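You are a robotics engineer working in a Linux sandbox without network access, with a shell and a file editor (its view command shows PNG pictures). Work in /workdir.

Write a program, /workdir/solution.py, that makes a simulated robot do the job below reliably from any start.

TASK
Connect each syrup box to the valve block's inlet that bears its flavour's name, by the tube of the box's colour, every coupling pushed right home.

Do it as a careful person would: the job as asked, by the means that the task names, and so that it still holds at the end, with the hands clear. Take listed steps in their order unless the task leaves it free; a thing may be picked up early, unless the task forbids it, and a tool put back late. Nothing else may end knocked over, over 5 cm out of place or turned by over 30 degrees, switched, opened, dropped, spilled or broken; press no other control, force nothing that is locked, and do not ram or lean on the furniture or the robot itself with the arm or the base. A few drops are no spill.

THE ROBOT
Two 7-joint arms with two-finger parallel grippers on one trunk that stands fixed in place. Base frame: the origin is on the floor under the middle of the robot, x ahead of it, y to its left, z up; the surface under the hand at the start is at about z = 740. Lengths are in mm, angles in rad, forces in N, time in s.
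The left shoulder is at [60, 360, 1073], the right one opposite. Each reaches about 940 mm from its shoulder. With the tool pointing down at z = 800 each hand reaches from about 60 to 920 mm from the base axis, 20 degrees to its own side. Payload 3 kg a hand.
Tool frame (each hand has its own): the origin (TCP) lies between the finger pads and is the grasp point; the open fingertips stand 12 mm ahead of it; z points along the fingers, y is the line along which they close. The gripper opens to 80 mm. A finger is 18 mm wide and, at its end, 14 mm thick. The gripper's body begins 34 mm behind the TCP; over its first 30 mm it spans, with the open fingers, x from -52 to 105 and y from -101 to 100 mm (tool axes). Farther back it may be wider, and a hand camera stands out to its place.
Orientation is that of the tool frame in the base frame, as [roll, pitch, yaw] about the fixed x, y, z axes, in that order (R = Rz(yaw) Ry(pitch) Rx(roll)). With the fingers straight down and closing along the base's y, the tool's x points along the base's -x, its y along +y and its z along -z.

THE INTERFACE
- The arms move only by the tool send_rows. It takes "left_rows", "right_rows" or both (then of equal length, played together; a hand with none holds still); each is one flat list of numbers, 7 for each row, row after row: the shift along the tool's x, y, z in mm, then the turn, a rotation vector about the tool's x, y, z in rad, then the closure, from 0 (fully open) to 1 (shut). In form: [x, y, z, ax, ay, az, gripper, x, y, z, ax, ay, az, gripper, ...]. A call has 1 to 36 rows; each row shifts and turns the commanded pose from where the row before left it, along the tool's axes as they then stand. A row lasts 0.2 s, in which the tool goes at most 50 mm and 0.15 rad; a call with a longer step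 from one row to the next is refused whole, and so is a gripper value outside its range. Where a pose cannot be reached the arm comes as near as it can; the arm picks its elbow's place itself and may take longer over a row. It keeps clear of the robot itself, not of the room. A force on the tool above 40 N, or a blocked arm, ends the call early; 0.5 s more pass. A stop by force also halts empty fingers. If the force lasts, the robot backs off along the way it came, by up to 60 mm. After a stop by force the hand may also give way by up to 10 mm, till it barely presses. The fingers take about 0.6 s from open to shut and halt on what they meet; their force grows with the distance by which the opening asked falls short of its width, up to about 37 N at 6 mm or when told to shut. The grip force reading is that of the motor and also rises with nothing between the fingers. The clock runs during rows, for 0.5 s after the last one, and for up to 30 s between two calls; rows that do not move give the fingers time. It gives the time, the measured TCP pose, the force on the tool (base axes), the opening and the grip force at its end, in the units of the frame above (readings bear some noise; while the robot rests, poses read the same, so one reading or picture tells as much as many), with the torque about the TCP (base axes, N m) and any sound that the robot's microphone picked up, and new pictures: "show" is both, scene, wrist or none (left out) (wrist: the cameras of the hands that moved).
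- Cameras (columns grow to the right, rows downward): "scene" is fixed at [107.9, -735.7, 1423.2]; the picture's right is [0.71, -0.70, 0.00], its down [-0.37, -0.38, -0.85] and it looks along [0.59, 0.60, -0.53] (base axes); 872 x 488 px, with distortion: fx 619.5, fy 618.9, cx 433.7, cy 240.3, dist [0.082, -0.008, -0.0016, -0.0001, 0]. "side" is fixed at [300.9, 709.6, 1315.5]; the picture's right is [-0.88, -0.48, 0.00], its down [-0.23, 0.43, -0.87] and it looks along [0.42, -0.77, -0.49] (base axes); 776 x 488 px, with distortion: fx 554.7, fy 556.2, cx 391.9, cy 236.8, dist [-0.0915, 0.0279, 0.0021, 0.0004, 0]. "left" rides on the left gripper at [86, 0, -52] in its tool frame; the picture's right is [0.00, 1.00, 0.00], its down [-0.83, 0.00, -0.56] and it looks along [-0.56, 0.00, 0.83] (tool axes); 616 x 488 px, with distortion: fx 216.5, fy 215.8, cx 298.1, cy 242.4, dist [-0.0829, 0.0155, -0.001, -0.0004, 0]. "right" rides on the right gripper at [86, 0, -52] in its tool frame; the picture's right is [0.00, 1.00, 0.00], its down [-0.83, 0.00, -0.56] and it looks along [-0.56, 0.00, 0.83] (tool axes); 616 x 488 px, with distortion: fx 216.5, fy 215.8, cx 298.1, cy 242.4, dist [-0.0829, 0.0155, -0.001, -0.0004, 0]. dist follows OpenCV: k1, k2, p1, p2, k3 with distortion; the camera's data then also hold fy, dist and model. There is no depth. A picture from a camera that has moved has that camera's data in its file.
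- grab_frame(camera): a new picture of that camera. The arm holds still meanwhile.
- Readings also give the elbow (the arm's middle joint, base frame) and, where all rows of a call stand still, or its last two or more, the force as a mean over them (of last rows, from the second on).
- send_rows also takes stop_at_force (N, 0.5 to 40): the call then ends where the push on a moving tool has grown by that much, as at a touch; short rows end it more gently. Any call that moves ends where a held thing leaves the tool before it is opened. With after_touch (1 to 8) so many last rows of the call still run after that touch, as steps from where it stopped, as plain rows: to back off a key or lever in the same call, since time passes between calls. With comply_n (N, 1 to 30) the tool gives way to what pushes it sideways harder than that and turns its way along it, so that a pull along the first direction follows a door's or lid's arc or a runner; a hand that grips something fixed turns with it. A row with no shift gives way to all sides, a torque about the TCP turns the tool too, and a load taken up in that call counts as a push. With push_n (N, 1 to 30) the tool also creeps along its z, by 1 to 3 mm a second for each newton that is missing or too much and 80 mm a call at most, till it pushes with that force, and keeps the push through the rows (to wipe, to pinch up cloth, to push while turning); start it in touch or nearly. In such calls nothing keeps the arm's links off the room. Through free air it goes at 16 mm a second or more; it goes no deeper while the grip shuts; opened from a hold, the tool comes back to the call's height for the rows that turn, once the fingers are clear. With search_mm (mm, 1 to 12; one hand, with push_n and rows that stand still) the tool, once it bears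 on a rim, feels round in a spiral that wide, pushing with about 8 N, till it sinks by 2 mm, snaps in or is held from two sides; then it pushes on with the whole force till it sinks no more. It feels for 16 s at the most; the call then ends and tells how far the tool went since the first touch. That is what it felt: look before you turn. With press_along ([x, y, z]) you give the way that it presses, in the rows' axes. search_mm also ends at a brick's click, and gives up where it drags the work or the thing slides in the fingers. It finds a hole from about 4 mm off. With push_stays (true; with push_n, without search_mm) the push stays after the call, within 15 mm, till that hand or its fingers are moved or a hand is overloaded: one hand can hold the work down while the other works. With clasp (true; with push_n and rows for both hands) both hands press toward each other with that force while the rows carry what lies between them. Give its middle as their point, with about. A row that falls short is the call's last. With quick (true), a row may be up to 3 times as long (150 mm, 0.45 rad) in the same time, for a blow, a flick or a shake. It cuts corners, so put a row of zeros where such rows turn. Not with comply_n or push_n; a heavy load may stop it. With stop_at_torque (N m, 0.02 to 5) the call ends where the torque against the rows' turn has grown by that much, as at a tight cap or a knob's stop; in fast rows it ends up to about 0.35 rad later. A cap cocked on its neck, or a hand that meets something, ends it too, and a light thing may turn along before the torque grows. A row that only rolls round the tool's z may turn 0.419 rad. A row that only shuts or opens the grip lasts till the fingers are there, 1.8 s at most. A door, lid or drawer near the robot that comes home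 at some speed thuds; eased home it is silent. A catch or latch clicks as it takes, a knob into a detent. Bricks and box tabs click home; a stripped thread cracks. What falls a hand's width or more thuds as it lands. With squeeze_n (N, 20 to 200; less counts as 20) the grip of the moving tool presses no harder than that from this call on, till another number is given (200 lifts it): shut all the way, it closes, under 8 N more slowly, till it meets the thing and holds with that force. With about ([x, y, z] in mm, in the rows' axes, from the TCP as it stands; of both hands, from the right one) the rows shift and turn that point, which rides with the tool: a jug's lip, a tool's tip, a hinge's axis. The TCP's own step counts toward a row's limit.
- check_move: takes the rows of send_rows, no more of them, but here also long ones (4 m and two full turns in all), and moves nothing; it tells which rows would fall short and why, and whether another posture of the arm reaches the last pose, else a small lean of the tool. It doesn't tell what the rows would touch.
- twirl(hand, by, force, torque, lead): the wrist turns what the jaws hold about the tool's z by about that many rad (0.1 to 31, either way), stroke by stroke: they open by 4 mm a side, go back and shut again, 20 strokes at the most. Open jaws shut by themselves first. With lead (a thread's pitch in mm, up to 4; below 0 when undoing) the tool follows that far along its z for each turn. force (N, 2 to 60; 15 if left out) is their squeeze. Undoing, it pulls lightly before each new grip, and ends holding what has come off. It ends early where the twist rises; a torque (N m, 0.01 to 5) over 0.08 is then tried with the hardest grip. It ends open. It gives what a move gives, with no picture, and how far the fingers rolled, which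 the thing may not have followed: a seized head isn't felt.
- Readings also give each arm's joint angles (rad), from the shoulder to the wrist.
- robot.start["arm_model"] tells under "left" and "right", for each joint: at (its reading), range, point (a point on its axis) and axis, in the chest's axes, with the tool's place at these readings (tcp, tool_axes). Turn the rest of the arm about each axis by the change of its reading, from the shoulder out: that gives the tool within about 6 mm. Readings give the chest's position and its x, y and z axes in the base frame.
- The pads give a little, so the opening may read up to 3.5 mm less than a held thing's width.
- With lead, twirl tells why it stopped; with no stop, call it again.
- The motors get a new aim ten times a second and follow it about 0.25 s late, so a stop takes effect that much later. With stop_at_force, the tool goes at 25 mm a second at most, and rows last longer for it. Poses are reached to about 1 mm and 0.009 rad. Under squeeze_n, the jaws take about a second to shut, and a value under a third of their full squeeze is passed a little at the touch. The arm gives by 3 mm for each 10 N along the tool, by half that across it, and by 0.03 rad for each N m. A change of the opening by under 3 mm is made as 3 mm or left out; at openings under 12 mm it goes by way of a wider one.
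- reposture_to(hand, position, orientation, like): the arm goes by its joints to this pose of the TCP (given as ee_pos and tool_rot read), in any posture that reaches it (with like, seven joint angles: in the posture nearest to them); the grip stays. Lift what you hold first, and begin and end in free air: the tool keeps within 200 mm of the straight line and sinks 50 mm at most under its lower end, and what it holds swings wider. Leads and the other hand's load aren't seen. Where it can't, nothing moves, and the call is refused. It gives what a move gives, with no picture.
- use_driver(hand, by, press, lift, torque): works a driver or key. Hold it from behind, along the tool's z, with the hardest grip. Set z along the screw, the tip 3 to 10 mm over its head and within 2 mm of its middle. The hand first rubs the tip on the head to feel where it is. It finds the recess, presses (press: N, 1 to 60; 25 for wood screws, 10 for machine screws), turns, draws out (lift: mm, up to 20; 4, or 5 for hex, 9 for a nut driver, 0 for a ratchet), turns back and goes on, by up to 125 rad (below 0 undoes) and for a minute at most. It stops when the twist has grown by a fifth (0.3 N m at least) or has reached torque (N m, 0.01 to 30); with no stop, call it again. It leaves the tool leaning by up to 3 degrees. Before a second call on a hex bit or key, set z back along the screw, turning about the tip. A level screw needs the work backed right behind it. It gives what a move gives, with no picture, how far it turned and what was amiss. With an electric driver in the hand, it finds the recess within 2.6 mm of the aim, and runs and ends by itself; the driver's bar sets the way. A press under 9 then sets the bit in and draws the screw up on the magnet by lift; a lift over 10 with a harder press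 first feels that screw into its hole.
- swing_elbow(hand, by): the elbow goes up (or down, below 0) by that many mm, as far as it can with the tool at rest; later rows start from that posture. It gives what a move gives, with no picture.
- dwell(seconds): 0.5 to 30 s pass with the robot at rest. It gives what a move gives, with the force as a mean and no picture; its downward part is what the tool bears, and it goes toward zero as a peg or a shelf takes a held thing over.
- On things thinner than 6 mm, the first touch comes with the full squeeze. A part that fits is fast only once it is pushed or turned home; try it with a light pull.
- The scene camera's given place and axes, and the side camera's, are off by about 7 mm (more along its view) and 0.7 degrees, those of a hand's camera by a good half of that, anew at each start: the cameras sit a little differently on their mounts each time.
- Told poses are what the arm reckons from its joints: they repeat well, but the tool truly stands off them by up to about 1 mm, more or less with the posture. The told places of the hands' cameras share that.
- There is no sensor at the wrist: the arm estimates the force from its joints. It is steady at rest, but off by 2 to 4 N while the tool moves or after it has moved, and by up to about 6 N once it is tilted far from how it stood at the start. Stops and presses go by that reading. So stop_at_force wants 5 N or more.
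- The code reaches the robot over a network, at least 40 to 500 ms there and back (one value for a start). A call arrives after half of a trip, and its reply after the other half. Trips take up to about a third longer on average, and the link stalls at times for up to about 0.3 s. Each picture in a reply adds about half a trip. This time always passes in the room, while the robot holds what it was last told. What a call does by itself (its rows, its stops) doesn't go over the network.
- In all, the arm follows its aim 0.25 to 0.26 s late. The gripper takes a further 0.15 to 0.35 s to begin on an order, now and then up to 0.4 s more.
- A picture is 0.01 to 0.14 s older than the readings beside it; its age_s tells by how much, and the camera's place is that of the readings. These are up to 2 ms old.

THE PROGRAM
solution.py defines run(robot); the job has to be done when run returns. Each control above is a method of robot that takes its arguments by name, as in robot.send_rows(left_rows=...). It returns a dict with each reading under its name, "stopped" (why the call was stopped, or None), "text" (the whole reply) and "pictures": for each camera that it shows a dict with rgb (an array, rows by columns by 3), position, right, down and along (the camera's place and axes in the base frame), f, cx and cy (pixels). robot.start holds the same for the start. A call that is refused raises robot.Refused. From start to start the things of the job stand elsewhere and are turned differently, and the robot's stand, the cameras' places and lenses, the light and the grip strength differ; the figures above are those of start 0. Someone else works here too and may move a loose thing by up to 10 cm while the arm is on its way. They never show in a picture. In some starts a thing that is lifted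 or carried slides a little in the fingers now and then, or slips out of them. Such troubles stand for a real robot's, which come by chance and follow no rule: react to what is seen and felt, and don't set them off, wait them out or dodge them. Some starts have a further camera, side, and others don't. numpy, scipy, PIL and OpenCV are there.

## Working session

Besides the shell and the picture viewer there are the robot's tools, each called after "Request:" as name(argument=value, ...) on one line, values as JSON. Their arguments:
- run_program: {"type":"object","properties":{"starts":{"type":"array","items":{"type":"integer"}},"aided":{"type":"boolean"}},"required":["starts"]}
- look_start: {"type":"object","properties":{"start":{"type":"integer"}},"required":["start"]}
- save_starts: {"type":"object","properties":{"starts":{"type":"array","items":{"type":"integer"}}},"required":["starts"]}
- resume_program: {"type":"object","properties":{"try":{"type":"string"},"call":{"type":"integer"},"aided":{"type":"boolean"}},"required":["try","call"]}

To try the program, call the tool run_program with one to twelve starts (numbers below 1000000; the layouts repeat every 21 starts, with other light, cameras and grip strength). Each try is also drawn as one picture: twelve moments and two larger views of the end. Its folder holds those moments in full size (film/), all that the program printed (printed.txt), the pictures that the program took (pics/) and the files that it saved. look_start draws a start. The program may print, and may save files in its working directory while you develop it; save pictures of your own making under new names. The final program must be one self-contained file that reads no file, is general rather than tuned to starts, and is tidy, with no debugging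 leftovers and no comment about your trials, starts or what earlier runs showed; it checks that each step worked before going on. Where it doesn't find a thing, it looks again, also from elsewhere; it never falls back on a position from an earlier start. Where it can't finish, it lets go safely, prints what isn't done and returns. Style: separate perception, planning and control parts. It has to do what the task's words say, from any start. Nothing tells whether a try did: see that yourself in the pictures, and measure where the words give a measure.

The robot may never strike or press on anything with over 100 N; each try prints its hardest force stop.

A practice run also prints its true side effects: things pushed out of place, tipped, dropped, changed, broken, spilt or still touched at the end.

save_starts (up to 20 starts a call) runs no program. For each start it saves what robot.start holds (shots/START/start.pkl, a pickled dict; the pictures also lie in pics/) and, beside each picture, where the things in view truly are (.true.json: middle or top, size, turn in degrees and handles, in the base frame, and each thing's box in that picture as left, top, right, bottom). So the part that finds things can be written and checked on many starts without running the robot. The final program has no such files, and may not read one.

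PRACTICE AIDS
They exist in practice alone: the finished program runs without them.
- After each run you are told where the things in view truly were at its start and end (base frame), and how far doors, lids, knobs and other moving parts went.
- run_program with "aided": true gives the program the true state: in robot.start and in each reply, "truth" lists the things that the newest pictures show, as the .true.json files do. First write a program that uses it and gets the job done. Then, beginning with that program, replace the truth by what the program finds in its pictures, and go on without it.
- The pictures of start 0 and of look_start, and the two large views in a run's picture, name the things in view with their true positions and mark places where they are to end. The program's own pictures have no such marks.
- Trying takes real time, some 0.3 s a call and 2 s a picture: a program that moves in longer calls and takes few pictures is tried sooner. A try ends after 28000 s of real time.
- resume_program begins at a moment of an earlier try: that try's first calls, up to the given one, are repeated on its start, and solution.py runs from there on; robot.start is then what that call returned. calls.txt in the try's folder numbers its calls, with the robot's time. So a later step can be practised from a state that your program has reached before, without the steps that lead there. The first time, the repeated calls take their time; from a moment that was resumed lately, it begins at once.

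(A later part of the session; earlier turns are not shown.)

```bash
cd /workdir; cat src/b_view.py src/e_tubes.py; cat kin.py; cat ed.py
```

```text
# ---------------------------------------------------------------------------------------------
# Perception: cameras
# ---------------------------------------------------------------------------------------------

class View:
    """A hand camera's picture. Its told pose is corrected by the mount error of that camera."""

    def __init__(self, picture, hand, mounts, opening=0.0):
        self.hand, self.mounts, self.opening = hand, mounts, opening
        self.rgb = np.asarray(picture["rgb"], np.float32)
        u, _, vt = np.linalg.svd(np.column_stack([picture[k] for k in ("right", "down", "along")]))
        self.told = np.asarray(picture["position"], float), u @ vt
        self.focal = np.array([picture["f"], picture.get("fy", picture["f"])], float)
        self.centre = np.array([picture["cx"], picture["cy"]], float)
        self.dist = np.asarray(picture.get("dist", np.zeros(5)), float)

    def pose(self, mount=None):
        mount = self.mounts[self.hand] if mount is None else mount
        position, axes = self.told
        return position + axes @ mount[:3], axes @ cv2.Rodrigues(mount[3:])[0]

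    def _normalised(self, points, mount=None):
        position, axes = self.pose(mount)
        local = (np.asarray(points, float) - position) @ axes
        depth = np.maximum(local[..., 2], 1e-3)
        return np.clip(local[..., 0] / depth, -3, 3), np.clip(local[..., 1] / depth, -3, 3)

    def project(self, points, mount=None):
        x, y = self._normalised(points, mount)
        k1, k2, p1, p2, k3 = self.dist
        r = x * x + y * y
        gain = 1 + r * (k1 + r * (k2 + r * k3))
        bent = np.stack([x * gain + 2 * p1 * x * y + p2 * (r + 2 * x * x),
                         y * gain + p1 * (r + 2 * y * y) + 2 * p2 * x * y], -1)
        return bent * self.focal + self.centre

    def sees(self, points):
        """Which points lie in the picture and are not hidden by the hand's own body or fingers."""
        x, y = self._normalised(points)
        u, v = np.moveaxis(self.project(points), -1, 0)
        height, width = self.rgb.shape[:2]
        inside = (u > 1) & (u < width - 2) & (v > 1) & (v < height - 2) & (x * x + y * y < 4.5)
        aside = np.abs(x) - self.opening / 200 * (1 + 0.8 * np.maximum(y - 0.3, 0))
        finger = (y > 0.24) & (aside > -0.07) & (aside < 0.17 + 0.62 * np.maximum(y - 0.36, 0))
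        return inside & (y < 0.72) & ~finger

    def sample(self, points, image=None):
        """The picture's values (or those of an image of its size) at points in space."""
        image = self.rgb if image is None else image
        uv = self.project(points).astype(np.float32)
        flat = uv.reshape(-1, 2)
        padded = np.resize(flat, (-(-len(flat) // 1024), 1024, 2))
        values = cv2.remap(image, padded, None, cv2.INTER_LINEAR, borderMode=cv2.BORDER_REPLICATE)
        return values.reshape((-1,) + image.shape[2:])[:len(flat)].reshape(uv.shape[:-1] + image.shape[2:])

    def distance(self, point):
        return float(np.linalg.norm(self.pose()[0] - point))


def grey(rgb):
    return np.log(rgb.mean(-1) + 8.0)


def face_grid(origin, heading, rightward, upward):
    """Points on an upright face that is looked at along heading, as rows from the top down."""
    return (origin - np.asarray(rightward)[None, :, None] * across(heading)
            + np.asarray(upward)[::-1, None, None] * UP)


# ---------------------------------------------------------------------------------------------
# Perception: tubes and couplings
# ---------------------------------------------------------------------------------------------

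PLAN_STEP = 1.5


@dataclass(eq=False)
class Coupling:
    colour: int                 # the index of the box whose colour it has
    centre: np.ndarray          # the middle of its body
    heading: float              # the way its nose points
    pitch: float = 0.0
    misfit: float = 0.0

    @property
    def axis(self):
        return np.cos(self.pitch) * level(self.heading) + np.sin(self.pitch) * UP

    def at(self, ahead):
        """Points on the axis, so far ahead of the body's middle."""
        return self.centre + np.multiply.outer(ahead, self.axis)


def median_colour(colour, window):
    real, imaginary = (cv2.medianBlur(np.clip(part * 100 + 128.5, 0, 255).astype(np.uint8), int(window) | 1)
                       for part in (colour.real, colour.imag))
    return real / 100 - 1.28 + 1j * (imaginary / 100 - 1.28)


def tint(view, palette, table_z):
    """Gives the view a channel for each colour: how fully a pixel has it, against its surroundings."""
    colour = chroma(cv2.GaussianBlur(view.rgb, (0, 0), 0.7))
    scale = view.focal[0] / max(view.pose()[0][2] - table_z, 110.0)
    ground = median_colour(colour, 120 * scale)
    ground = median_colour(np.where(np.abs(colour - ground) > 0.3, ground, colour), 45 * scale)
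    share = (colour - ground)[..., None] / palette
    off_hue = np.abs(np.angle(share))
    own = (off_hue == off_hue.min(-1, keepdims=True)) & (off_hue < 0.7)
    view.tints = []
    for amount in np.moveaxis((share.real * own).astype(np.float32), -1, 0):
        peak = np.maximum(cv2.dilate(amount, np.ones((7, 7))), 0.75)
        filled = cv2.morphologyEx(amount, cv2.MORPH_CLOSE, cv2.getStructuringElement(cv2.MORPH_ELLIPSE, (7, 7)))
        view.tints.append(np.clip((filled / peak - 0.22) / 0.52, 0, 1))
    return view


def occupied(views, points, colours, strict):
    """Which points hold a tube of one of the colours, by all views that see them.

    Unless strict, a view that shows another tube there counts as blocked, not as a denial.
    """
    seen = np.array([view.sees(points) for view in views])
    tints = np.array([[view.sample(points, channel) > 0.4 for channel in view.tints] for view in views])
    shown = tints[:, colours] & seen[:, None]
    denied = ~(tints[:, colours] if strict else tints.any(1, keepdims=True)) & seen[:, None]
    return (shown.any(0) & ~denied.any(0)).any(0) & (seen.sum(0) > 1)


def tube_spots(views, colour, grid):
    """Short pieces of a tube that lie low over a level grid of points, each with its middle and heading."""
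    points = grid[:, :, None] + np.arange(-12.0, 33.0, 3.0)[:, None] * UP
    seen = np.array([view.sees(points) for view in views])
    shown = np.array([view.sample(points, view.tints[colour]) for view in views])
    weight = np.where(seen, shown, 1.0).min(0) ** 2 * (seen.sum(0) > 2)
    points, weight = points[weight > 0.2], weight[weight > 0.2]
    spots = []
    for seed in points[np.argsort(-weight)][::5]:
        if all(np.linalg.norm((seed - spot.centre)[:2]) > 12 for spot in spots):
            near = weight * (np.linalg.norm((points - seed)[:, :2], axis=1) < 13)
            middle = near @ points / near.sum()
            spread, axes = np.linalg.eigh((near * (points - middle)[:, :2].T) @ (points - middle)[:, :2] / near.sum())
            middle[2] = max(middle[2], grid[0, 0, 2])
            spots.append(Coupling(colour, middle, heading_of(axes[:, 1]), misfit=float(spread[0] / (spread[1] + 1e-9) + (near.sum() < 40))))
    return [spot for spot in spots if spot.misfit < 0.2 and spot.centre[2] < grid[0, 0, 2] + 21]


def coupling_answer(plan, heading):
    """How much each place of a colour's plan view looks like a coupling with that heading."""
    x, y = np.meshgrid(*[np.arange(-39.0, 40.0, PLAN_STEP)] * 2, indexing="ij")
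    ahead, left = x * np.cos(heading) + y * np.sin(heading), y * np.cos(heading) - x * np.sin(heading)

    def mean(back, front, low, high):
        zone = (ahead > back) & (ahead < front) & (left > low) & (left < high)
        return cv2.filter2D(plan, -1, (zone / zone.sum()).astype(np.float32), borderType=cv2.BORDER_CONSTANT)

    body = np.minimum(mean(-13, 13, 4.0, 7.5), mean(-13, 13, -7.5, -4.0))
    flanks = mean(-22, 22, 12, 16) + mean(-22, 22, -16, -12)
    return 0.85 * body + 0.15 * mean(-38, -17, -2.5, 2.5) - 0.4 * flanks - 0.35 * mean(22, 38, -4, 4)


def spot_couplings(views, colour, grid, clear):
    """Rough couplings of a colour on a level grid of points, the likeliest first."""
    seen = np.array([view.sees(grid) for view in views])
    values = np.array([view.sample(grid, view.tints[colour]) for view in views])
    plan = ((values * seen).sum(0) / np.maximum(seen.sum(0), 2) * clear).astype(np.float32)
    headings = rad(np.arange(-180, 180, 15))
    answers = np.array([coupling_answer(plan, heading) for heading in headings])
    best = answers.max(0)
    peaks = np.argwhere((best == ndimage.maximum_filter(best, 25)) & (best > 0.45))
    peaks = sorted(peaks, key=lambda peak: -best[tuple(peak)])[:4]
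    return [Coupling(colour, grid[i, j], headings[answers[:, i, j].argmax()]) for i, j in peaks]


COLOURED_PARTS = ((-BODY / 2, BODY / 2, BODY_RADIUS), (-BODY / 2 - RELIEF, 0.0, RELIEF_RADIUS),
                  (-BODY / 2 - RELIEF - 25, 0.0, TUBE_RADIUS))


def outline_distance(view, coupling, pixels, parts=COLOURED_PARTS):
    """How far pixels lie outside round parts (back, front, radius) of a coupling in a view."""
    axis, side = coupling.axis, across(coupling.heading)
    angles = np.arange(16) * np.pi / 8
    spokes = np.cos(angles)[:, None] * side + np.sin(angles)[:, None] * np.cross(axis, side)
    ends = view.project(coupling.at(np.array([-10.0, 10.0])))
    turns = heading_of(ends[1] - ends[0]) + angles
    normals = np.array([np.cos(turns), np.sin(turns)])
    along, nearest = pixels @ normals, np.inf
    for back, front, radius in parts:
        rims = coupling.at(np.array([back, front]))[:, None] + radius * spokes
        nearest = np.minimum(nearest, (along - (view.project(rims).reshape(-1, 2) @ normals).max(0)).max(1))
    return nearest


def coupling_patch(view, coupling):
    """The pixels round a coupling that nothing else covers, and how fully they have its colour."""
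    scale = view.focal[0] / ((coupling.centre - view.pose()[0]) @ view.pose()[1][:, 2])
    middle, reach, stride = view.project(coupling.at(-4.0)), int(45 * scale), max(int(scale / 1.2), 1)
    height, width = view.rgb.shape[:2]
    u, v = np.meshgrid(*[np.arange(max(int(m) - reach, 0), min(int(m) + reach, size), stride)
                         for m, size in zip(middle, (width, height))])
    pixels = np.column_stack([u.ravel(), v.ravel()])
    pixels = pixels[outline_distance(view, coupling, pixels, COLOURED_PARTS[:2]) < 3 + 3 * scale]
    if (view.pose()[0] - coupling.at(BODY / 2)) @ coupling.axis > 0.25 * view.distance(coupling.centre):
        front = ((BODY / 2, BODY / 2 + NOSE, BODY_RADIUS + 1),)
        pixels = pixels[outline_distance(view, coupling, pixels, front) > -1.5 * scale]
    tints = np.array([channel[pixels[:, 1], pixels[:, 0]] for channel in view.tints])
    free = np.delete(tints, coupling.colour, 0).max(0) < 0.3
    return pixels[free].astype(float), tints[coupling.colour][free]


def fit_coupling(views, guess):
    """The pose in which a coupling's outline fits all views; None if there is none."""
    coupling = guess
    for _ in range(3):
        corners = coupling.at(np.array([-26.0, 0.0, 20.0]))[:, None] + np.outer([-10, 10], across(coupling.heading))
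        patches = [(view, *coupling_patch(view, coupling)) for view in views if view.sees(corners).all()]
        patches = [patch for patch in patches if len(patch[1]) > 100]
        if len(patches) < 2:
            return None

        def misses(x):
            trial = Coupling(guess.colour, x[:3], x[3], x[4])
            parts = [0.5 - 0.5 * np.tanh((outline_distance(view, trial, pixels) - x[5]) / 1.3) - values
                     for view, pixels, values in patches]
            return np.concatenate(parts + [[x[4] / 0.1, x[5] / 1.0]])

        start = np.array([*coupling.centre, coupling.heading, coupling.pitch, 0.0])
        fit = least_squares(misses, start, x_scale=[1, 1, 1, 0.05, 0.05, 0.5], max_nfev=12, xtol=1e-5, ftol=1e-4)
        moved = np.linalg.norm(fit.x[:3] - coupling.centre)
        coupling = Coupling(guess.colour, fit.x[:3], wrap(fit.x[3]), fit.x[4], float(np.sqrt(np.mean(fit.fun ** 2))))
        if moved < 1.0:
            break
    return coupling


def plan_views(views, grid):
    """For each colour, how fully the points of a level grid have it, mostly by near views from steeply above."""
    rays = np.array([view.pose()[0] for view in views])[:, None, None] - grid
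    weights = (200 * np.maximum(rays[..., 2], 0) / (rays ** 2).sum(-1)) ** 6 * [view.sees(grid) for view in views]
    return sum(weight * [view.sample(grid, channel) for channel in view.tints]
               for view, weight in zip(views, weights)) / (weights.sum(0) + 1e-9)


def best_run(gain):
    """The unbroken run of cells, one in each column, that gathers the most, as rows and columns."""
    total, came, steps = np.zeros(gain.shape), np.zeros(gain.shape, int), np.arange(-2, 3)
    rows = np.clip(np.arange(len(gain))[:, None] + steps, 0, len(gain) - 1)
    for j in range(1, gain.shape[1]):
        options = total[rows, j - 1] - 0.03 * steps ** 2
        came[:, j] = rows[np.arange(len(gain)), options.argmax(1)]
        total[:, j] = np.maximum(options.max(1) + gain[:, j], 0)
    (i, j), cells = np.unravel_index(total.argmax(), total.shape), []
    while total[i, j] > 0:
        cells.append((i, j))
        i, j = came[i, j], j - 1
    return tuple(np.array(cells[::-1], int).reshape(-1, 2).T)


def trace_tube(plans, colour):
    """The cells of the plan views through which a tube runs along the row, also where others hide it."""
    own, others = cv2.GaussianBlur(plans[colour], (1, 7), 0), np.delete(plans, colour, 0).max(0)
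    return best_run(np.maximum(own, 0.22 * others) - 0.3)


def lies_on(plans, runs, top, low):
    """Whether one tube hides another behind its couplings, or crosses it without being hidden itself."""
    columns, at_top, at_low = np.intersect1d(runs[top][1][12:-12], runs[low][1], return_indices=True)
    rows = {top: runs[top][0][12:-12][at_top], low: runs[low][0][at_low]}
    apart = PLAN_STEP * (rows[top] - rows[low])

    def hides(one, other):
        shown = plans[:, rows[other], columns]
        return bool(((shown[other] < 0.45) & (shown[one] > 0.6) & (np.abs(apart) < 5)).any())

    return hides(top, low) or (bool((apart > 5).any() and (apart < -5).any()) and not hides(low, top))
from mock import *
class Kin:
    def __init__(s,start,hand):
        m=start['arm_model'][hand]; s.at=np.array(m['at']); s.p=np.array(m['point'])+start['chest position']; s.a=np.array(m['axis']); s.a/=np.linalg.norm(s.a,axis=1)[:,None]
        s.tcp=np.array(m['tcp'])+start['chest position']; s.R=np.array(m['tool_axes']).T; s.range=np.array(m['range'])
    def fk(s,q):
        R=np.eye(3); t=np.zeros(3); P=[];A=[]
        for i in range(7):
            p=R@s.p[i]+t; a=R@s.a[i]; P.append(p);A.append(a)
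            r=Rotation.from_rotvec(a*(q[i]-s.at[i])).as_matrix(); R=r@R; t=r@(t-p)+p
        x=R@s.tcp+t; P=np.array(P);A=np.array(A)
        return x,R@s.R,np.vstack([np.cross(A,x-P).T/1000,A.T]),P[3]
    def step(s,q,pose,k=0.0,rest=None):
        for it in range(6):
            x,R,J,_=s.fk(q); e=np.r_[(pose[0]-x)/1000,Rotation.from_matrix(pose[1]@R.T).as_rotvec()]
            Ji=J.T@np.linalg.inv(J@J.T+1e-5*np.eye(6)); dq=Ji@e
            if k and it==0: dq+=k*(np.eye(7)-Ji@J)@(rest-q)
            q=np.clip(q+dq,s.range[:,0]+.035,s.range[:,1]-.035)
        return q
class KRobot(Robot):
    k=0.0
    def __init__(s,n=9):
        super().__init__(); s.start=pickle.load(open(f'shots/{n}/start.pkl','rb')); s.r.update({k:v for k,v in s.start.items() if k!='pictures'}); s.kin={h:Kin(s.start,h) for h in SIDE}; s.qs=[]
    def send_rows(s,show=None,about=None,**kw):
        s.r=dict(s.r)
        for h in SIDE:
            if h+'_rows' in kw:
                p=np.array(s.r[h+'_ee_pos'],float); R=Rotation.from_euler('xyz',s.r[h+'_tool_rot']).as_matrix(); q=np.array(s.r[h+'_joint angles'])
                for row in np.array(kw[h+'_rows']).reshape(-1,7):
                    for _ in range(2):
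                        p=p+R@row[:3]/2; R=R@Rotation.from_rotvec(row[3:6]/2).as_matrix()
                        q=s.kin[h].step(q,(p,R),s.k,np.array(s.start[h+'_joint angles']))
                    s.qs.append(q)
                x,R,_,el=s.kin[h].fk(q)
                s.r[h+'_ee_pos']=x; s.r[h+'_tool_rot']=Rotation.from_matrix(R).as_euler('xyz'); s.r[h+'_joint angles']=q; s.r[h+'_elbow']=el; s.r[h+'_gripper_width']=15
        return s.r
if __name__=='__main__':
  np.set_printoptions(precision=2)
  for k in (0,0.003,0.01):
    rob=KRobot(9); rob.k=k; job=Job(rob); job.scene=pickle.load(open('runs/030_start9/state340.pkl','rb'))['scene']
    t=job.scene.tubes[1]; arm=job.call_on(1)
    def J(s): print(k,s,arm.pose[0].round(),arm.reading('joint angles'),arm.reading('elbow').round())
    job.park(arm); J('park'); c=t.outer_end
    for p in close_looks(job.scene,c.centre): arm.travel(job.way_to(arm,p),45,0.14)
    J('looked'); arm.travel(job.way_to(arm,shifted(plug_grasp(c),40*UP))); J('grasp')
    lane,y,_=arm.pose[0]; job.lift_out(arm,1,max(y,job.stretch(1,job.scene.looped,100,200).near)); J('lifted')
    try: job.lay_out(arm,1,t.inlet,lane)
    except Mishap as m: print(m)
    J('laid')
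def sub(p,a,b):
    p='/workdir/src/'+p+'.py'; s=open(p).read(); assert s.count(a)==1,(p,s.count(a),a); open(p,'w').write(s.replace(a,b))
def cut(p,a,b,new):
    p='/workdir/src/'+p+'.py'; s=open(p).read(); i=s.index(a); j=s.index(b,i) if b else len(s); open(p,'w').write(s[:i]+new+s[j:])
```

```bash
cd /workdir; cat mock.py; cat t_turn3.py; cat t_plan.py; cat t_course.py; ls runs | tail -40; nproc
```

```text
import sys,pickle,glob
sys.path.insert(0,'/workdir')
import lib,numpy as np
from lib import *
np.set_printoptions(precision=1,suppress=True,linewidth=200)
class Robot:
    class Refused(Exception): pass
    def __init__(s):
        s.start=pickle.load(open('shots/0/start.pkl','rb')); s.r={k:v for k,v in s.start.items()}; s.r.update(stopped=None,text='',pictures={}); s.n=0; s.scene=None; s.trace=[]
    def send_rows(s,show=None,about=None,**kw):
        s.n+=1; s.r=dict(s.r); s.r['text']=''
        for h in SIDE:
            if h+'_rows' in kw:
                p=np.array(s.r[h+'_ee_pos'],float); R=Rotation.from_euler('xyz',s.r[h+'_tool_rot']).as_matrix()
                rows=np.array(kw[h+'_rows']).reshape(-1,7); assert len(rows)<=36
                for row in rows:
                    assert np.linalg.norm(row[:3])<=50 and np.linalg.norm(row[3:6])<=0.15
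                    a=np.zeros(3) if about is None else np.array(about)
                    q=p+R@a+R@row[:3]; R=R@Rotation.from_rotvec(row[3:6]).as_matrix(); p=q-R@a
                    s.trace.append(s.scene.room((p,R)))
                if kw.get('search_mm'): p=p+R@np.array(kw['press_along'])*19
                if about is not None: s.r['text']='snap'
                s.r[h+'_ee_pos']=p; s.r[h+'_tool_rot']=Rotation.from_matrix(R).as_euler('xyz'); s.r[h+'_gripper_width']=max(80*(1-row[6]),15)
        return s.r
    def check_move(s,**k): return dict(text='')
    def reposture_to(s,**k): return s.r
if __name__=='__main__':
  for r in (21,25,40):
    fs=sorted(glob.glob(f'/workdir/runs/027_start{r}/state*.pkl'),key=lambda f:int(f.split('state')[-1][:-4]))
    rob=Robot(); job=Job(rob); job.scene=rob.scene=s=pickle.load(open(fs[0],'rb'))['scene']
    job.locate=lambda a,p:None
    lib.print=lambda *a,**k:None
    for k in (3,1,4,0):
        t=s.tubes[k]; arm=job.call_on(t.side)
        c=Coupling(k,np.array([690,t.side*(s.brink(t.side)-80),748.]),t.side*np.pi/2)
        n=rob.n; rob.trace=[]
        job.take_to_plug(arm,c); job.lead_to_inlet(arm,t); a=min(rob.trace); rob.trace=[]
        job.unplug(arm,t,t.inlet); job.lead_to_inlet(arm,t); b=min(rob.trace);rob.trace=[]
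        job.take_to_plug(arm,t.ends[0]); arm.travel([shifted(arm.pose,80*UP)]); job.plug(arm,t.box); job.park(arm); c2=min(rob.trace)
        job.take_to_plug(arm,c); job.stand_down(arm)
        print(r,k,rob.n-n,round(a),round(b),round(c2))
from t_turn import *
import kin
s=scenes[50]
old=kin.KRobot.send_rows
def f(self,**k):
    r=old(self,**k); self.last=r; f.rob=self; return r
kin.KRobot.send_rows=f
trial(s,3,610,85,20,-0.3); rob=f.rob
for q in rob.qs[-150::5]:
    x,R,_,_=rob.kin['right'].fk(q); print(x.round(),int(np.degrees(heading_of(R[:,1]))-90),q)
from offl import *
import sys
def load(run,a,b):
    D='runs/'+run
    f=sorted(glob.glob(D+'/state*.pkl'),key=lambda f:int(f.split('state')[-1][:-4]))[0]
    st=pickle.load(open(f,'rb')); s=st['scene']
    vs=views(D,st['mounts'])
    num=lambda f:int(os.path.basename(f).split('_')[0])
    fs=sorted(glob.glob(D+'/pics/*.png'),key=num)
    if os.path.exists(D+'/shots.txt'):
        cs=[int(l) for l in open(D+'/shots.txt')]
        own=[num(f) for f in fs if num(f)>0][-len(cs):]; idx=dict(zip(own,cs))
        vs=[v for v in vs if a<=idx.get(v.n,-1)<=b]
    else: vs=[v for v in vs if v.n>0][:20]
    for v in vs: v.opening=0; tint(v,s.palette,s.table_z)
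    return s,vs
def mosaic(s,vs,h=6.0,step=1.0):
    g=s.plan_grid(s.edges[:0:-1],h,step)[70:-50]
    d=np.array([np.where(v.sees(g),np.linalg.norm(g-v.pose()[0],axis=-1)**2/np.maximum(v.pose()[0][2]-g[...,2],1),1e9) for v in vs])
    k=d.argmin(0); im=np.zeros(g.shape[:2]+(3,),np.float32)
    for i,v in enumerate(vs): im[k==i]=v.sample(g)[k==i]
    return g,im
if __name__=='__main__':
    out=[]
    for run,a,b in (('030_start5',1,24),('030_start12',1,24),('030_start12',150,160),('030_start52',1,24),('030_start52',68,81)):
        s,vs=load(run,a,b); g,im=mosaic(s,vs); im=im[::-1,::-1,::-1].astype(np.uint8)
        im=cv2.resize(im,(1500,300)); cv2.putText(im,f'{run} {a} {len(vs)}',(5,20),0,0.6,(0,255,255),1); out.append(im)
    cv2.imwrite('view/a.jpg',np.vstack(out))
from t_plan import *
def plan_of(views, grid, colour):
    eyes = np.array([view.pose()[0] for view in views])[:, None, None]
    steep = (eyes - grid)[..., 2] / np.linalg.norm(eyes - grid, axis=-1) ** 2
    weight = np.array([view.sees(grid) for view in views]) * (200 * np.maximum(steep, 0)) ** 6
    return [(weight * [view.sample(grid, view.tints[c]) for view in views]).sum(0) / (weight.sum(0) + 1e-9) for c in colour]
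def best_path(gain):
    """The run of cells, one in each column, that gathers the most."""
    total, came = np.zeros(gain.shape), np.zeros(gain.shape, int)
    steps = np.arange(-2, 3)
    rows = np.clip(np.arange(len(gain))[:, None] + steps, 0, len(gain) - 1)
    for j in range(1, gain.shape[1]):
        options = total[rows, j - 1] - 0.03 * steps ** 2
        came[:, j] = rows[np.arange(len(gain)), options.argmax(1)]
        total[:, j] = np.maximum(options.max(1) + gain[:, j], 0)
    (i, j), path = np.unravel_index(total.argmax(), total.shape), []
    while total[i, j] > 0:
        path.append((i, j)); i, j = came[i, j], j - 1
    return tuple(np.array(path[::-1], int).reshape(-1, 2).T)
def courses(s,vs):
    g=s.plan_grid(np.array(s.edges[:0:-1])+[-60,60],6.0)[:,::2]
    P=np.array(plan_of(vs,g,range(5)))*(s.clearance(g)>0)
    out=[]
    for c in range(5):
        own=cv2.GaussianBlur(P[c],(1,7),0); oth=np.delete(P,c,0).max(0)
        ij=best_path(np.maximum(own,0.22*oth)-0.3)
        cov=P[:,ij[0],ij[1]]
        out.append((g[ij],cov))
    return out
RUNS={0:'030_start63',1:'027_start22',2:'032_start23',3:'032_start24',4:'030_start67',5:'030_start5',6:'030_start6',7:'030_start70',8:'032_start29',9:'030_start9',10:'030_start52',11:'032_start32',12:'030_start12',13:'030_start55',14:'032_start35',15:'032_start36',16:'030_start58',17:'030_start17',18:'020_start18',19:'030_start61',20:'032_start41'}
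if __name__=='__main__':
    out=[]
    for L in map(int,sys.argv[1:]):
        run=RUNS[L]; a,b=(25,40) if run.startswith('032') and L!=20 else (1,24)
        s,vs=load(run,a,b); vs=[v for v in vs if v.pose()[0][2]>s.table_z+110]
        g,im=mosaic(s,vs); im=np.ascontiguousarray(im[::-1,::-1,::-1].astype(np.uint8))
        txt=[]
        for c,(pts,cov) in enumerate(courses(s,vs)):
            hid=(cov[c]<0.45)&(np.delete(cov,c,0).max(0)>0.6)
            for k in range(5):
                n=(hid&(cov.argmax(0)==k)).sum()
                if n: txt.append(f'{"rygbp"[k]}>{"rygbp"[c]}:{n}')
            uv=np.column_stack([g[0,-1,1]-pts[:,1],g[-1,0,0]-pts[:,0]]).astype(int)
            for p in uv[[0,-1]]: cv2.circle(im,tuple(map(int,p)),3,(255,255,255),-1)
            for p in uv[hid]: cv2.circle(im,tuple(map(int,p)),1,(0,0,0),-1)
        im=cv2.resize(im[:,130:-100],(1300,290)); cv2.putText(im,f'{L} '+' '.join(txt),(5,280),0,0.7,(0,255,255),2); out.append(im); print(L,*txt)
    if len(out)%2: out.append(out[0]*0)
    cv2.imwrite('view/a.jpg',np.vstack(out))
021_start4
022_start16
023_start16
024_start16
025_start16
026_start16
027_start21
027_start22
027_start25
027_start31
027_start34
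027_start37
027_start40
027_start49
028_start0
029_start1
029_start17
029_start2
029_start8
030_start12
030_start17
030_start5
030_start52
030_start55
030_start58
030_start6
030_start61
030_start63
030_start67
030_start70
030_start9
031_start61
031_start9
032_start23
032_start24
032_start29
032_start32
032_start35
032_start36
032_start41
2
```

```bash
cd /workdir; cat t_turn.py; echo ------; cat t_turn2.py; echo -----; cat offl.py; cat lg.sh; cat pic.py; ./lg.sh 030_start6 | head -90
```

```text
from kin import *
import itertools
np.set_printoptions(precision=2)
lib.print=lambda *a,**k:None
scenes={}
for r in ('030_start5','030_start17','030_start67','030_start63','030_start6','030_start58','030_start55','030_start70','027_start22'):
    f=sorted(glob.glob(f'runs/{r}/state*.pkl'),key=lambda f:int(f.split('state')[-1][:-4]))[0]
    s=pickle.load(open(f,'rb'))['scene']; scenes.setdefault(int(round(s.middle[1]/50)*50),s)
print(sorted(scenes))
def trial(s,k,lane,mid,tilt,q3):
    rob=KRobot(9); job=Job(rob); job.scene=s; t=s.tubes[k]; side=t.side; arm=job.call_on(side); job.park(arm)
    h=arm.hand; q=np.array(arm.reading('joint angles')); q[0]+=q[2]-q3; q[2]=q3
    for _ in range(3): q=rob.kin[h].step(q,arm.pose)
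    rob.r[h+'_joint angles']=q
    c=Coupling(k,np.array([lane,side*(s.brink(side)-80),748.]),side*np.pi/2)
    try:
        for p in close_looks(s,c.centre): arm.travel(job.way_to(arm,p),45,0.14)
        arm.travel(job.way_to(arm,plug_grasp(c))); arm.tip=(c.at(31)-plug_grasp(c)[0])@plug_grasp(c)[1]
        job.lift_out(arm,side,side*side*arm.pose[0][1]); n=len(rob.qs)
        port=t.inlet
        foot = side * min(side * port.centre[1] + 480, s.brink(side) - 70)
        lane, inward = np.clip(lane, s.face_x - 150, s.face_x - 125), tool_axes(-side * np.pi / 2, PLUG_TILT)
        arc = [backed_off(s, (np.array([lane, foot - side * short, s.table_z + height]), inward)) for short, height in ((100, 600), (150, 470), (330, 370), (450, 220), (470, 135))]
        arm.travel([(arc[0][0] + [mid, 0, 0], tool_axes(0.0, rad(tilt))), arc[0]], 15.0, 0.06)
        arm.travel(arc[1:],16.0); Q=np.array(rob.qs[n:])
        ax=tool_axes(port.heading,PLUG_TILT)
        arm.travel([plug_pose(port,arm.tip,ax,-50),plug_pose(port,arm.tip,ax,26)],15,0.06)
        err=np.linalg.norm(arm.pose[0]-plug_pose(port,arm.tip,ax,26)[0])
    except Mishap as m: return None
    Q2=np.array(rob.qs[n:]); rg=rob.kin[h].range
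    return Q[:,1].min(), np.minimum(Q2-rg[:,0],rg[:,1]-Q2).min(), Q[:,3].min(), abs(rob.qs[-1][2]), err
if __name__=='__main__':
  for mid,tilt in ((60,30),(60,15),(110,30),(110,20),(30,5)):
    res=[trial(s,k,lane,mid,tilt,q3) for b,s in scenes.items() for k in (0,1,3,4) for lane,q3 in ((610,-0.3),(700,0.3))]
    ok=np.array([r for r in res if r]); print(mid,tilt,'fail',len(res)-len(ok),'minq2',ok[:,0].min().round(2),'margin',ok[:,1].min().round(2),'q4',ok[:,2].min().round(2),'q3',ok[:,3].max().round(2),'err',(ok[:,4]>1).sum())
------
from t_turn import *
for b,s in sorted(scenes.items()):
  for k in (0,1,3,4):
    print(b,k,[None if r is None else np.round(r,2).tolist() for r in (trial(s,k,lane,85,20,q3) for lane,q3 in ((610,-0.3),(700,0.3)))])
-----
from lib import *
import json,glob,os,pickle
np.set_printoptions(precision=1,suppress=True,linewidth=200)
def views(D,mounts,a=1,b=10**9):
    out=[]
    for f in sorted(glob.glob(D+'/pics/*.png'),key=lambda f:int(os.path.basename(f).split('_')[0])):
        n,h=os.path.basename(f)[:-4].split('_')[:2]
        if h in SIDE and a<=int(n)<=b:
            d=json.load(open(f[:-4]+'.json')); d['rgb']=cv2.imread(f)[:,:,::-1]
            v=View(d,h,mounts); v.n=int(n); out.append(v)
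    return out
#!/bin/bash
# lg.sh RUN [from] [to]
python3 - "$@" <<'PY'
import sys,re
a=int(sys.argv[2]) if len(sys.argv)>2 else 0; b=int(sys.argv[3]) if len(sys.argv)>3 else 10**6
for l in open(f'/workdir/runs/{sys.argv[1]}/log.txt'):
    m=re.match(r'\[(\d+) (\d+)s\]',l)
    if m and a<=int(m[1])<=b:
        l=re.sub(r'(?<=.)\[\d+ \d+s\]','',l); l=re.sub(r' \d+s\]',']',l,count=1); l=re.sub(r' +',' ',l).replace('[ ','[').replace('coupling ','c').replace('heading','h').replace('pitch','p').replace('it is too ','').replace('there is no room for the','no room').replace('moving it to','->').replace('. ',' ').replace('.]',']')
        print(l.rstrip()[:150])
PY
# pic.py RUN call_from call_to [n] [scale]: pictures taken between those calls
import glob,os,sys,json,re
from sheet import sheet
D='runs/'+sys.argv[1]; a,b=int(sys.argv[2]),int(sys.argv[3]); n=int(sys.argv[4]) if len(sys.argv)>4 else 6; sc=float(sys.argv[5]) if len(sys.argv)>5 else 0.7
num=lambda f:int(os.path.basename(f).split('_')[0])
fs=sorted(glob.glob(D+'/pics/*.png'),key=num)
idx={}
if os.path.exists(D+'/shots.txt'):
    cs=[int(l) for l in open(D+'/shots.txt')]
    own=[f for f in fs if num(f)>0][-len(cs):]
    idx={f:c for f,c in zip(own,cs)}
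else: idx={f:num(f) for f in fs}
sel=[f for f in fs if a<=idx.get(f,-1)<=b]
print([idx[f] for f in sel])
if len(sel)>n: sel=[sel[round(i*(len(sel)-1)/(n-1))] for i in range(n)]
sheet(sel,'view/a.jpg',3,sc,[f'{idx[f]} '+os.path.basename(f) for f in sel])
[24] saved
[24] [795.6 -0.2 792.6] [539.6 638.3 -559.5] [2, 2, 2, 2, 2]
[24] == tube 2
[27] c4 at [522.2 -117.6 734.8], h -119 p -13: no room fingers
[30] -> [618 -479] False by [90 0]
[34] grip [0.4 -0 -1.3] [1.5 0.8 0.8] 28.1
[44] c4 at [615.7 -480.1 748.6], h -84 p 0: None
[49] c1 at [623.2 303.9 748.6], h 71 p 0: None
[52] -> [624 558] False by [-90 0]
[56] grip [-0.7 1 -1 ] [2.2 2.4 0.7] 28.1
[64] c1 at [624.5 558.2 748.6], h 89 p 0: None
[68] c3 at [658.1 -336.9 748.6], h -95 p 0: None
[71] -> [660 -479] False by [90 0]
[75] grip [0.2 -0.3 -1.2] [-1.2 2.2 2.2] 28.1
[83] c3 at [657.7 -480.1 748.6], h -91 p 0: None
[87] c0 at [755.4 410.6 748.6], h 84 p 0: near the row
[90] -> [678 573] False by [-90 26]
[95] grip [0.1 0.5 -0.7] [2.7 1.7 2.5] 28.1
[103] c0 at [677.5 573.4 748.6], h 98 p 0: None
[107] c4 at [614.3 -424.5 748.6], h -88 p 0: None
[111] c1 at [624.4 558.1 748.6], h 89 p 0: None
[115] c3 at [657.7 -480.1 748.6], h -91 p 0: None
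[115] saved
[119] c2 at [776.1 288.5 748.6], h 78 p 0: near the row
[120] -> [666 288] False by [-90 30]
[127] grip [-0.1 -0.3 -0.6] [1.5 0.9 3.2] 28.1
[136] c2 at [662 286.5 748.6], h 107 p 0: None
[141] grip [0.6 0.3 0.1] [3.6 0.8 -0.1] 14.7
[143] port off by [0.1 -0.4 0 ]
[143] rolls [(0, 0), (6, -6), (6, 6)]
[155] found 10.1 off [0 -1.2 -0.3] 10.8/-7 11.7/-12 14.7/-7! 14.7/-7 14.7/-4 True
[157] saved
[165] c2 at [729.9 -177.9 748.6], h -43 p 0: None
[170] grip [0 0.9 -0.4] [0.2 0.7 1.7] 15.5
[171] rolls [(0, 0), (6, -6), (6, 6)]
[183] found 11.3 off [0 0.7 -0.7] 12.2/-8 12.9/-10 16.9/-4! 17.0/-8 17.0/-2 True
[185] saved
[185] == tube 3
[188] c4 at [613.5 -424.7 748.6], h -88 p 0: None
[188] saved
[191] c3 at [657.7 -480.3 748.6], h -91 p 0: None
[196] grip [0.5 0.3 -0.2] [-0.3 1.7 1.9] 14.7
[203] peek [659 -338 1340] r676,577,8 r726,31,9 y627,562,9 y628,14,9 b670,-450,108 b659,-321,591 p630,117,9 p613,-429,9
[206] peek [659 32 875] r676,577,8 r726,31,9 y627,562,9 y628,14,9 b637,-471,9 b659,49,126 p630,117,9 p613,-429,9
[206] rolls [(0, 0), (6, -6), (6, 6)]
[218] found 10.7 off [0 0.1 -0 ] 11.7/-9 12.4/-12 15.0/-7! 15.0/-10 15.0/-1 True
[221] peek [740 41 845] r676,577,8 r726,31,9 y627,562,9 y628,14,9 b638,-402,9 p630,117,9 p613,-429,9
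[221] saved
[226] c3 at [637.8 -398.1 748.6], h -81 p 0: no room fingers
[227] -> [660 -398] False by [90 0]
[234] grip [0.4 0.6 -1.3] [0.2 2.6 1.4] 28.1
[242] c3 at [663 -396.9 748.6], h -79 p 0: None
[249] grip [0.5 -0.1 0.8] [-0.3 1.6 0.4] 15.0
[251] port off by [0.3 1.2 0 ]
[251] rolls [(0, 0), (6, -6), (6, 6)]
[264] found 10.4 off [0 0.4 -0.8] 11.5/-8 12.2/-14 14.5/-9 16.4/-9! 16.4/-9 16.3/-2 True
[266] saved
[266] == tube 1
[270] c0 at [677.7 573.1 748.6], h 98 p 0: None
[270] saved
[273] c1 at [627.7 557.6 748.6], h 86 p 0: None
[280] grip [0.2 -0.1 0.6] [2.3 2.4 0.8] 14.7
[288] peek [640 382 1340] r676,577,9 r725,31,9 y641,363,591 y628,484,107 p663,261,9 p606,-283,9
[291] peek [642 10 876] r676,577,9 r725,31,9 y642,-8,126 y624,511,9 p663,261,9 p606,-283,9
[291] rolls [(24, 0), (34, 6), (40, -6)]
[300] found 10.0 off [0 0 -0.1] 11.3/-10 13.4/-6 15.6/-6! 15.6/-13 15.6/1 True
[303] peek [741 2 845] r676,577,9 r725,31,9 y605,425,9 p663,261,9 p606,-283,9
[303] saved
[308] c1 at [605.1 421.7 748.6], h 81 p 0: None
[316] grip [-0.1 1 -0.1] [3.3 1.8 1.4] 15.1
[321] port off by [0.4 0.2 0 ]
[321] rolls [(0, 0), (6, -6), (6, 6)]
[333] found 10.5 off [0 0.2 0 ] 11.5/-10 11.9/-11 15.0/-5! 15.5/-8 15.4/-2 True
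[335] saved
[335] == tube 4
[335] saved
[342] c4 at [606.8 -279.5 748.6], h -92 p 0: None
[343] -> [624 -355] False by [90 0]
[350] grip [0.3 0.1 -1 ] [-1.2 1.2 4.7] 28.1
[358] c4 at [622.7 -355 748.6], h -88 p 0: None
[363] grip [-0.4 -0 -0 ] [-1.2 2.3 0 ] 14.7
[370] peek [641 -391 1340] r676,577,9 r725,31,9 p650,-495,106 p641,-373,591
[373] peek [644 -22 873] r676,577,9 r725,31,9 p657,-526,9 p644,-6,124
[373] rolls [(24, 0), (40, -6), (40, 6)]
[385] found 10.3 off [0 0.4 -0.1] 11.2/-7 11.9/-13 14.5/-4! 15.0/-9 15.0/-2 True
[388] peek [741 -44 845] r676,577,9 r725,31,9 p644,-478,9
[388] saved
[393] c4 at [643.1 -474.1 748.6], h -75 p 0: None
[401] grip [0.2 0.5 0.1] [-0.2 1.3 2.6] 14.7
[403] port off by [0.5 0.6 0 ]
```

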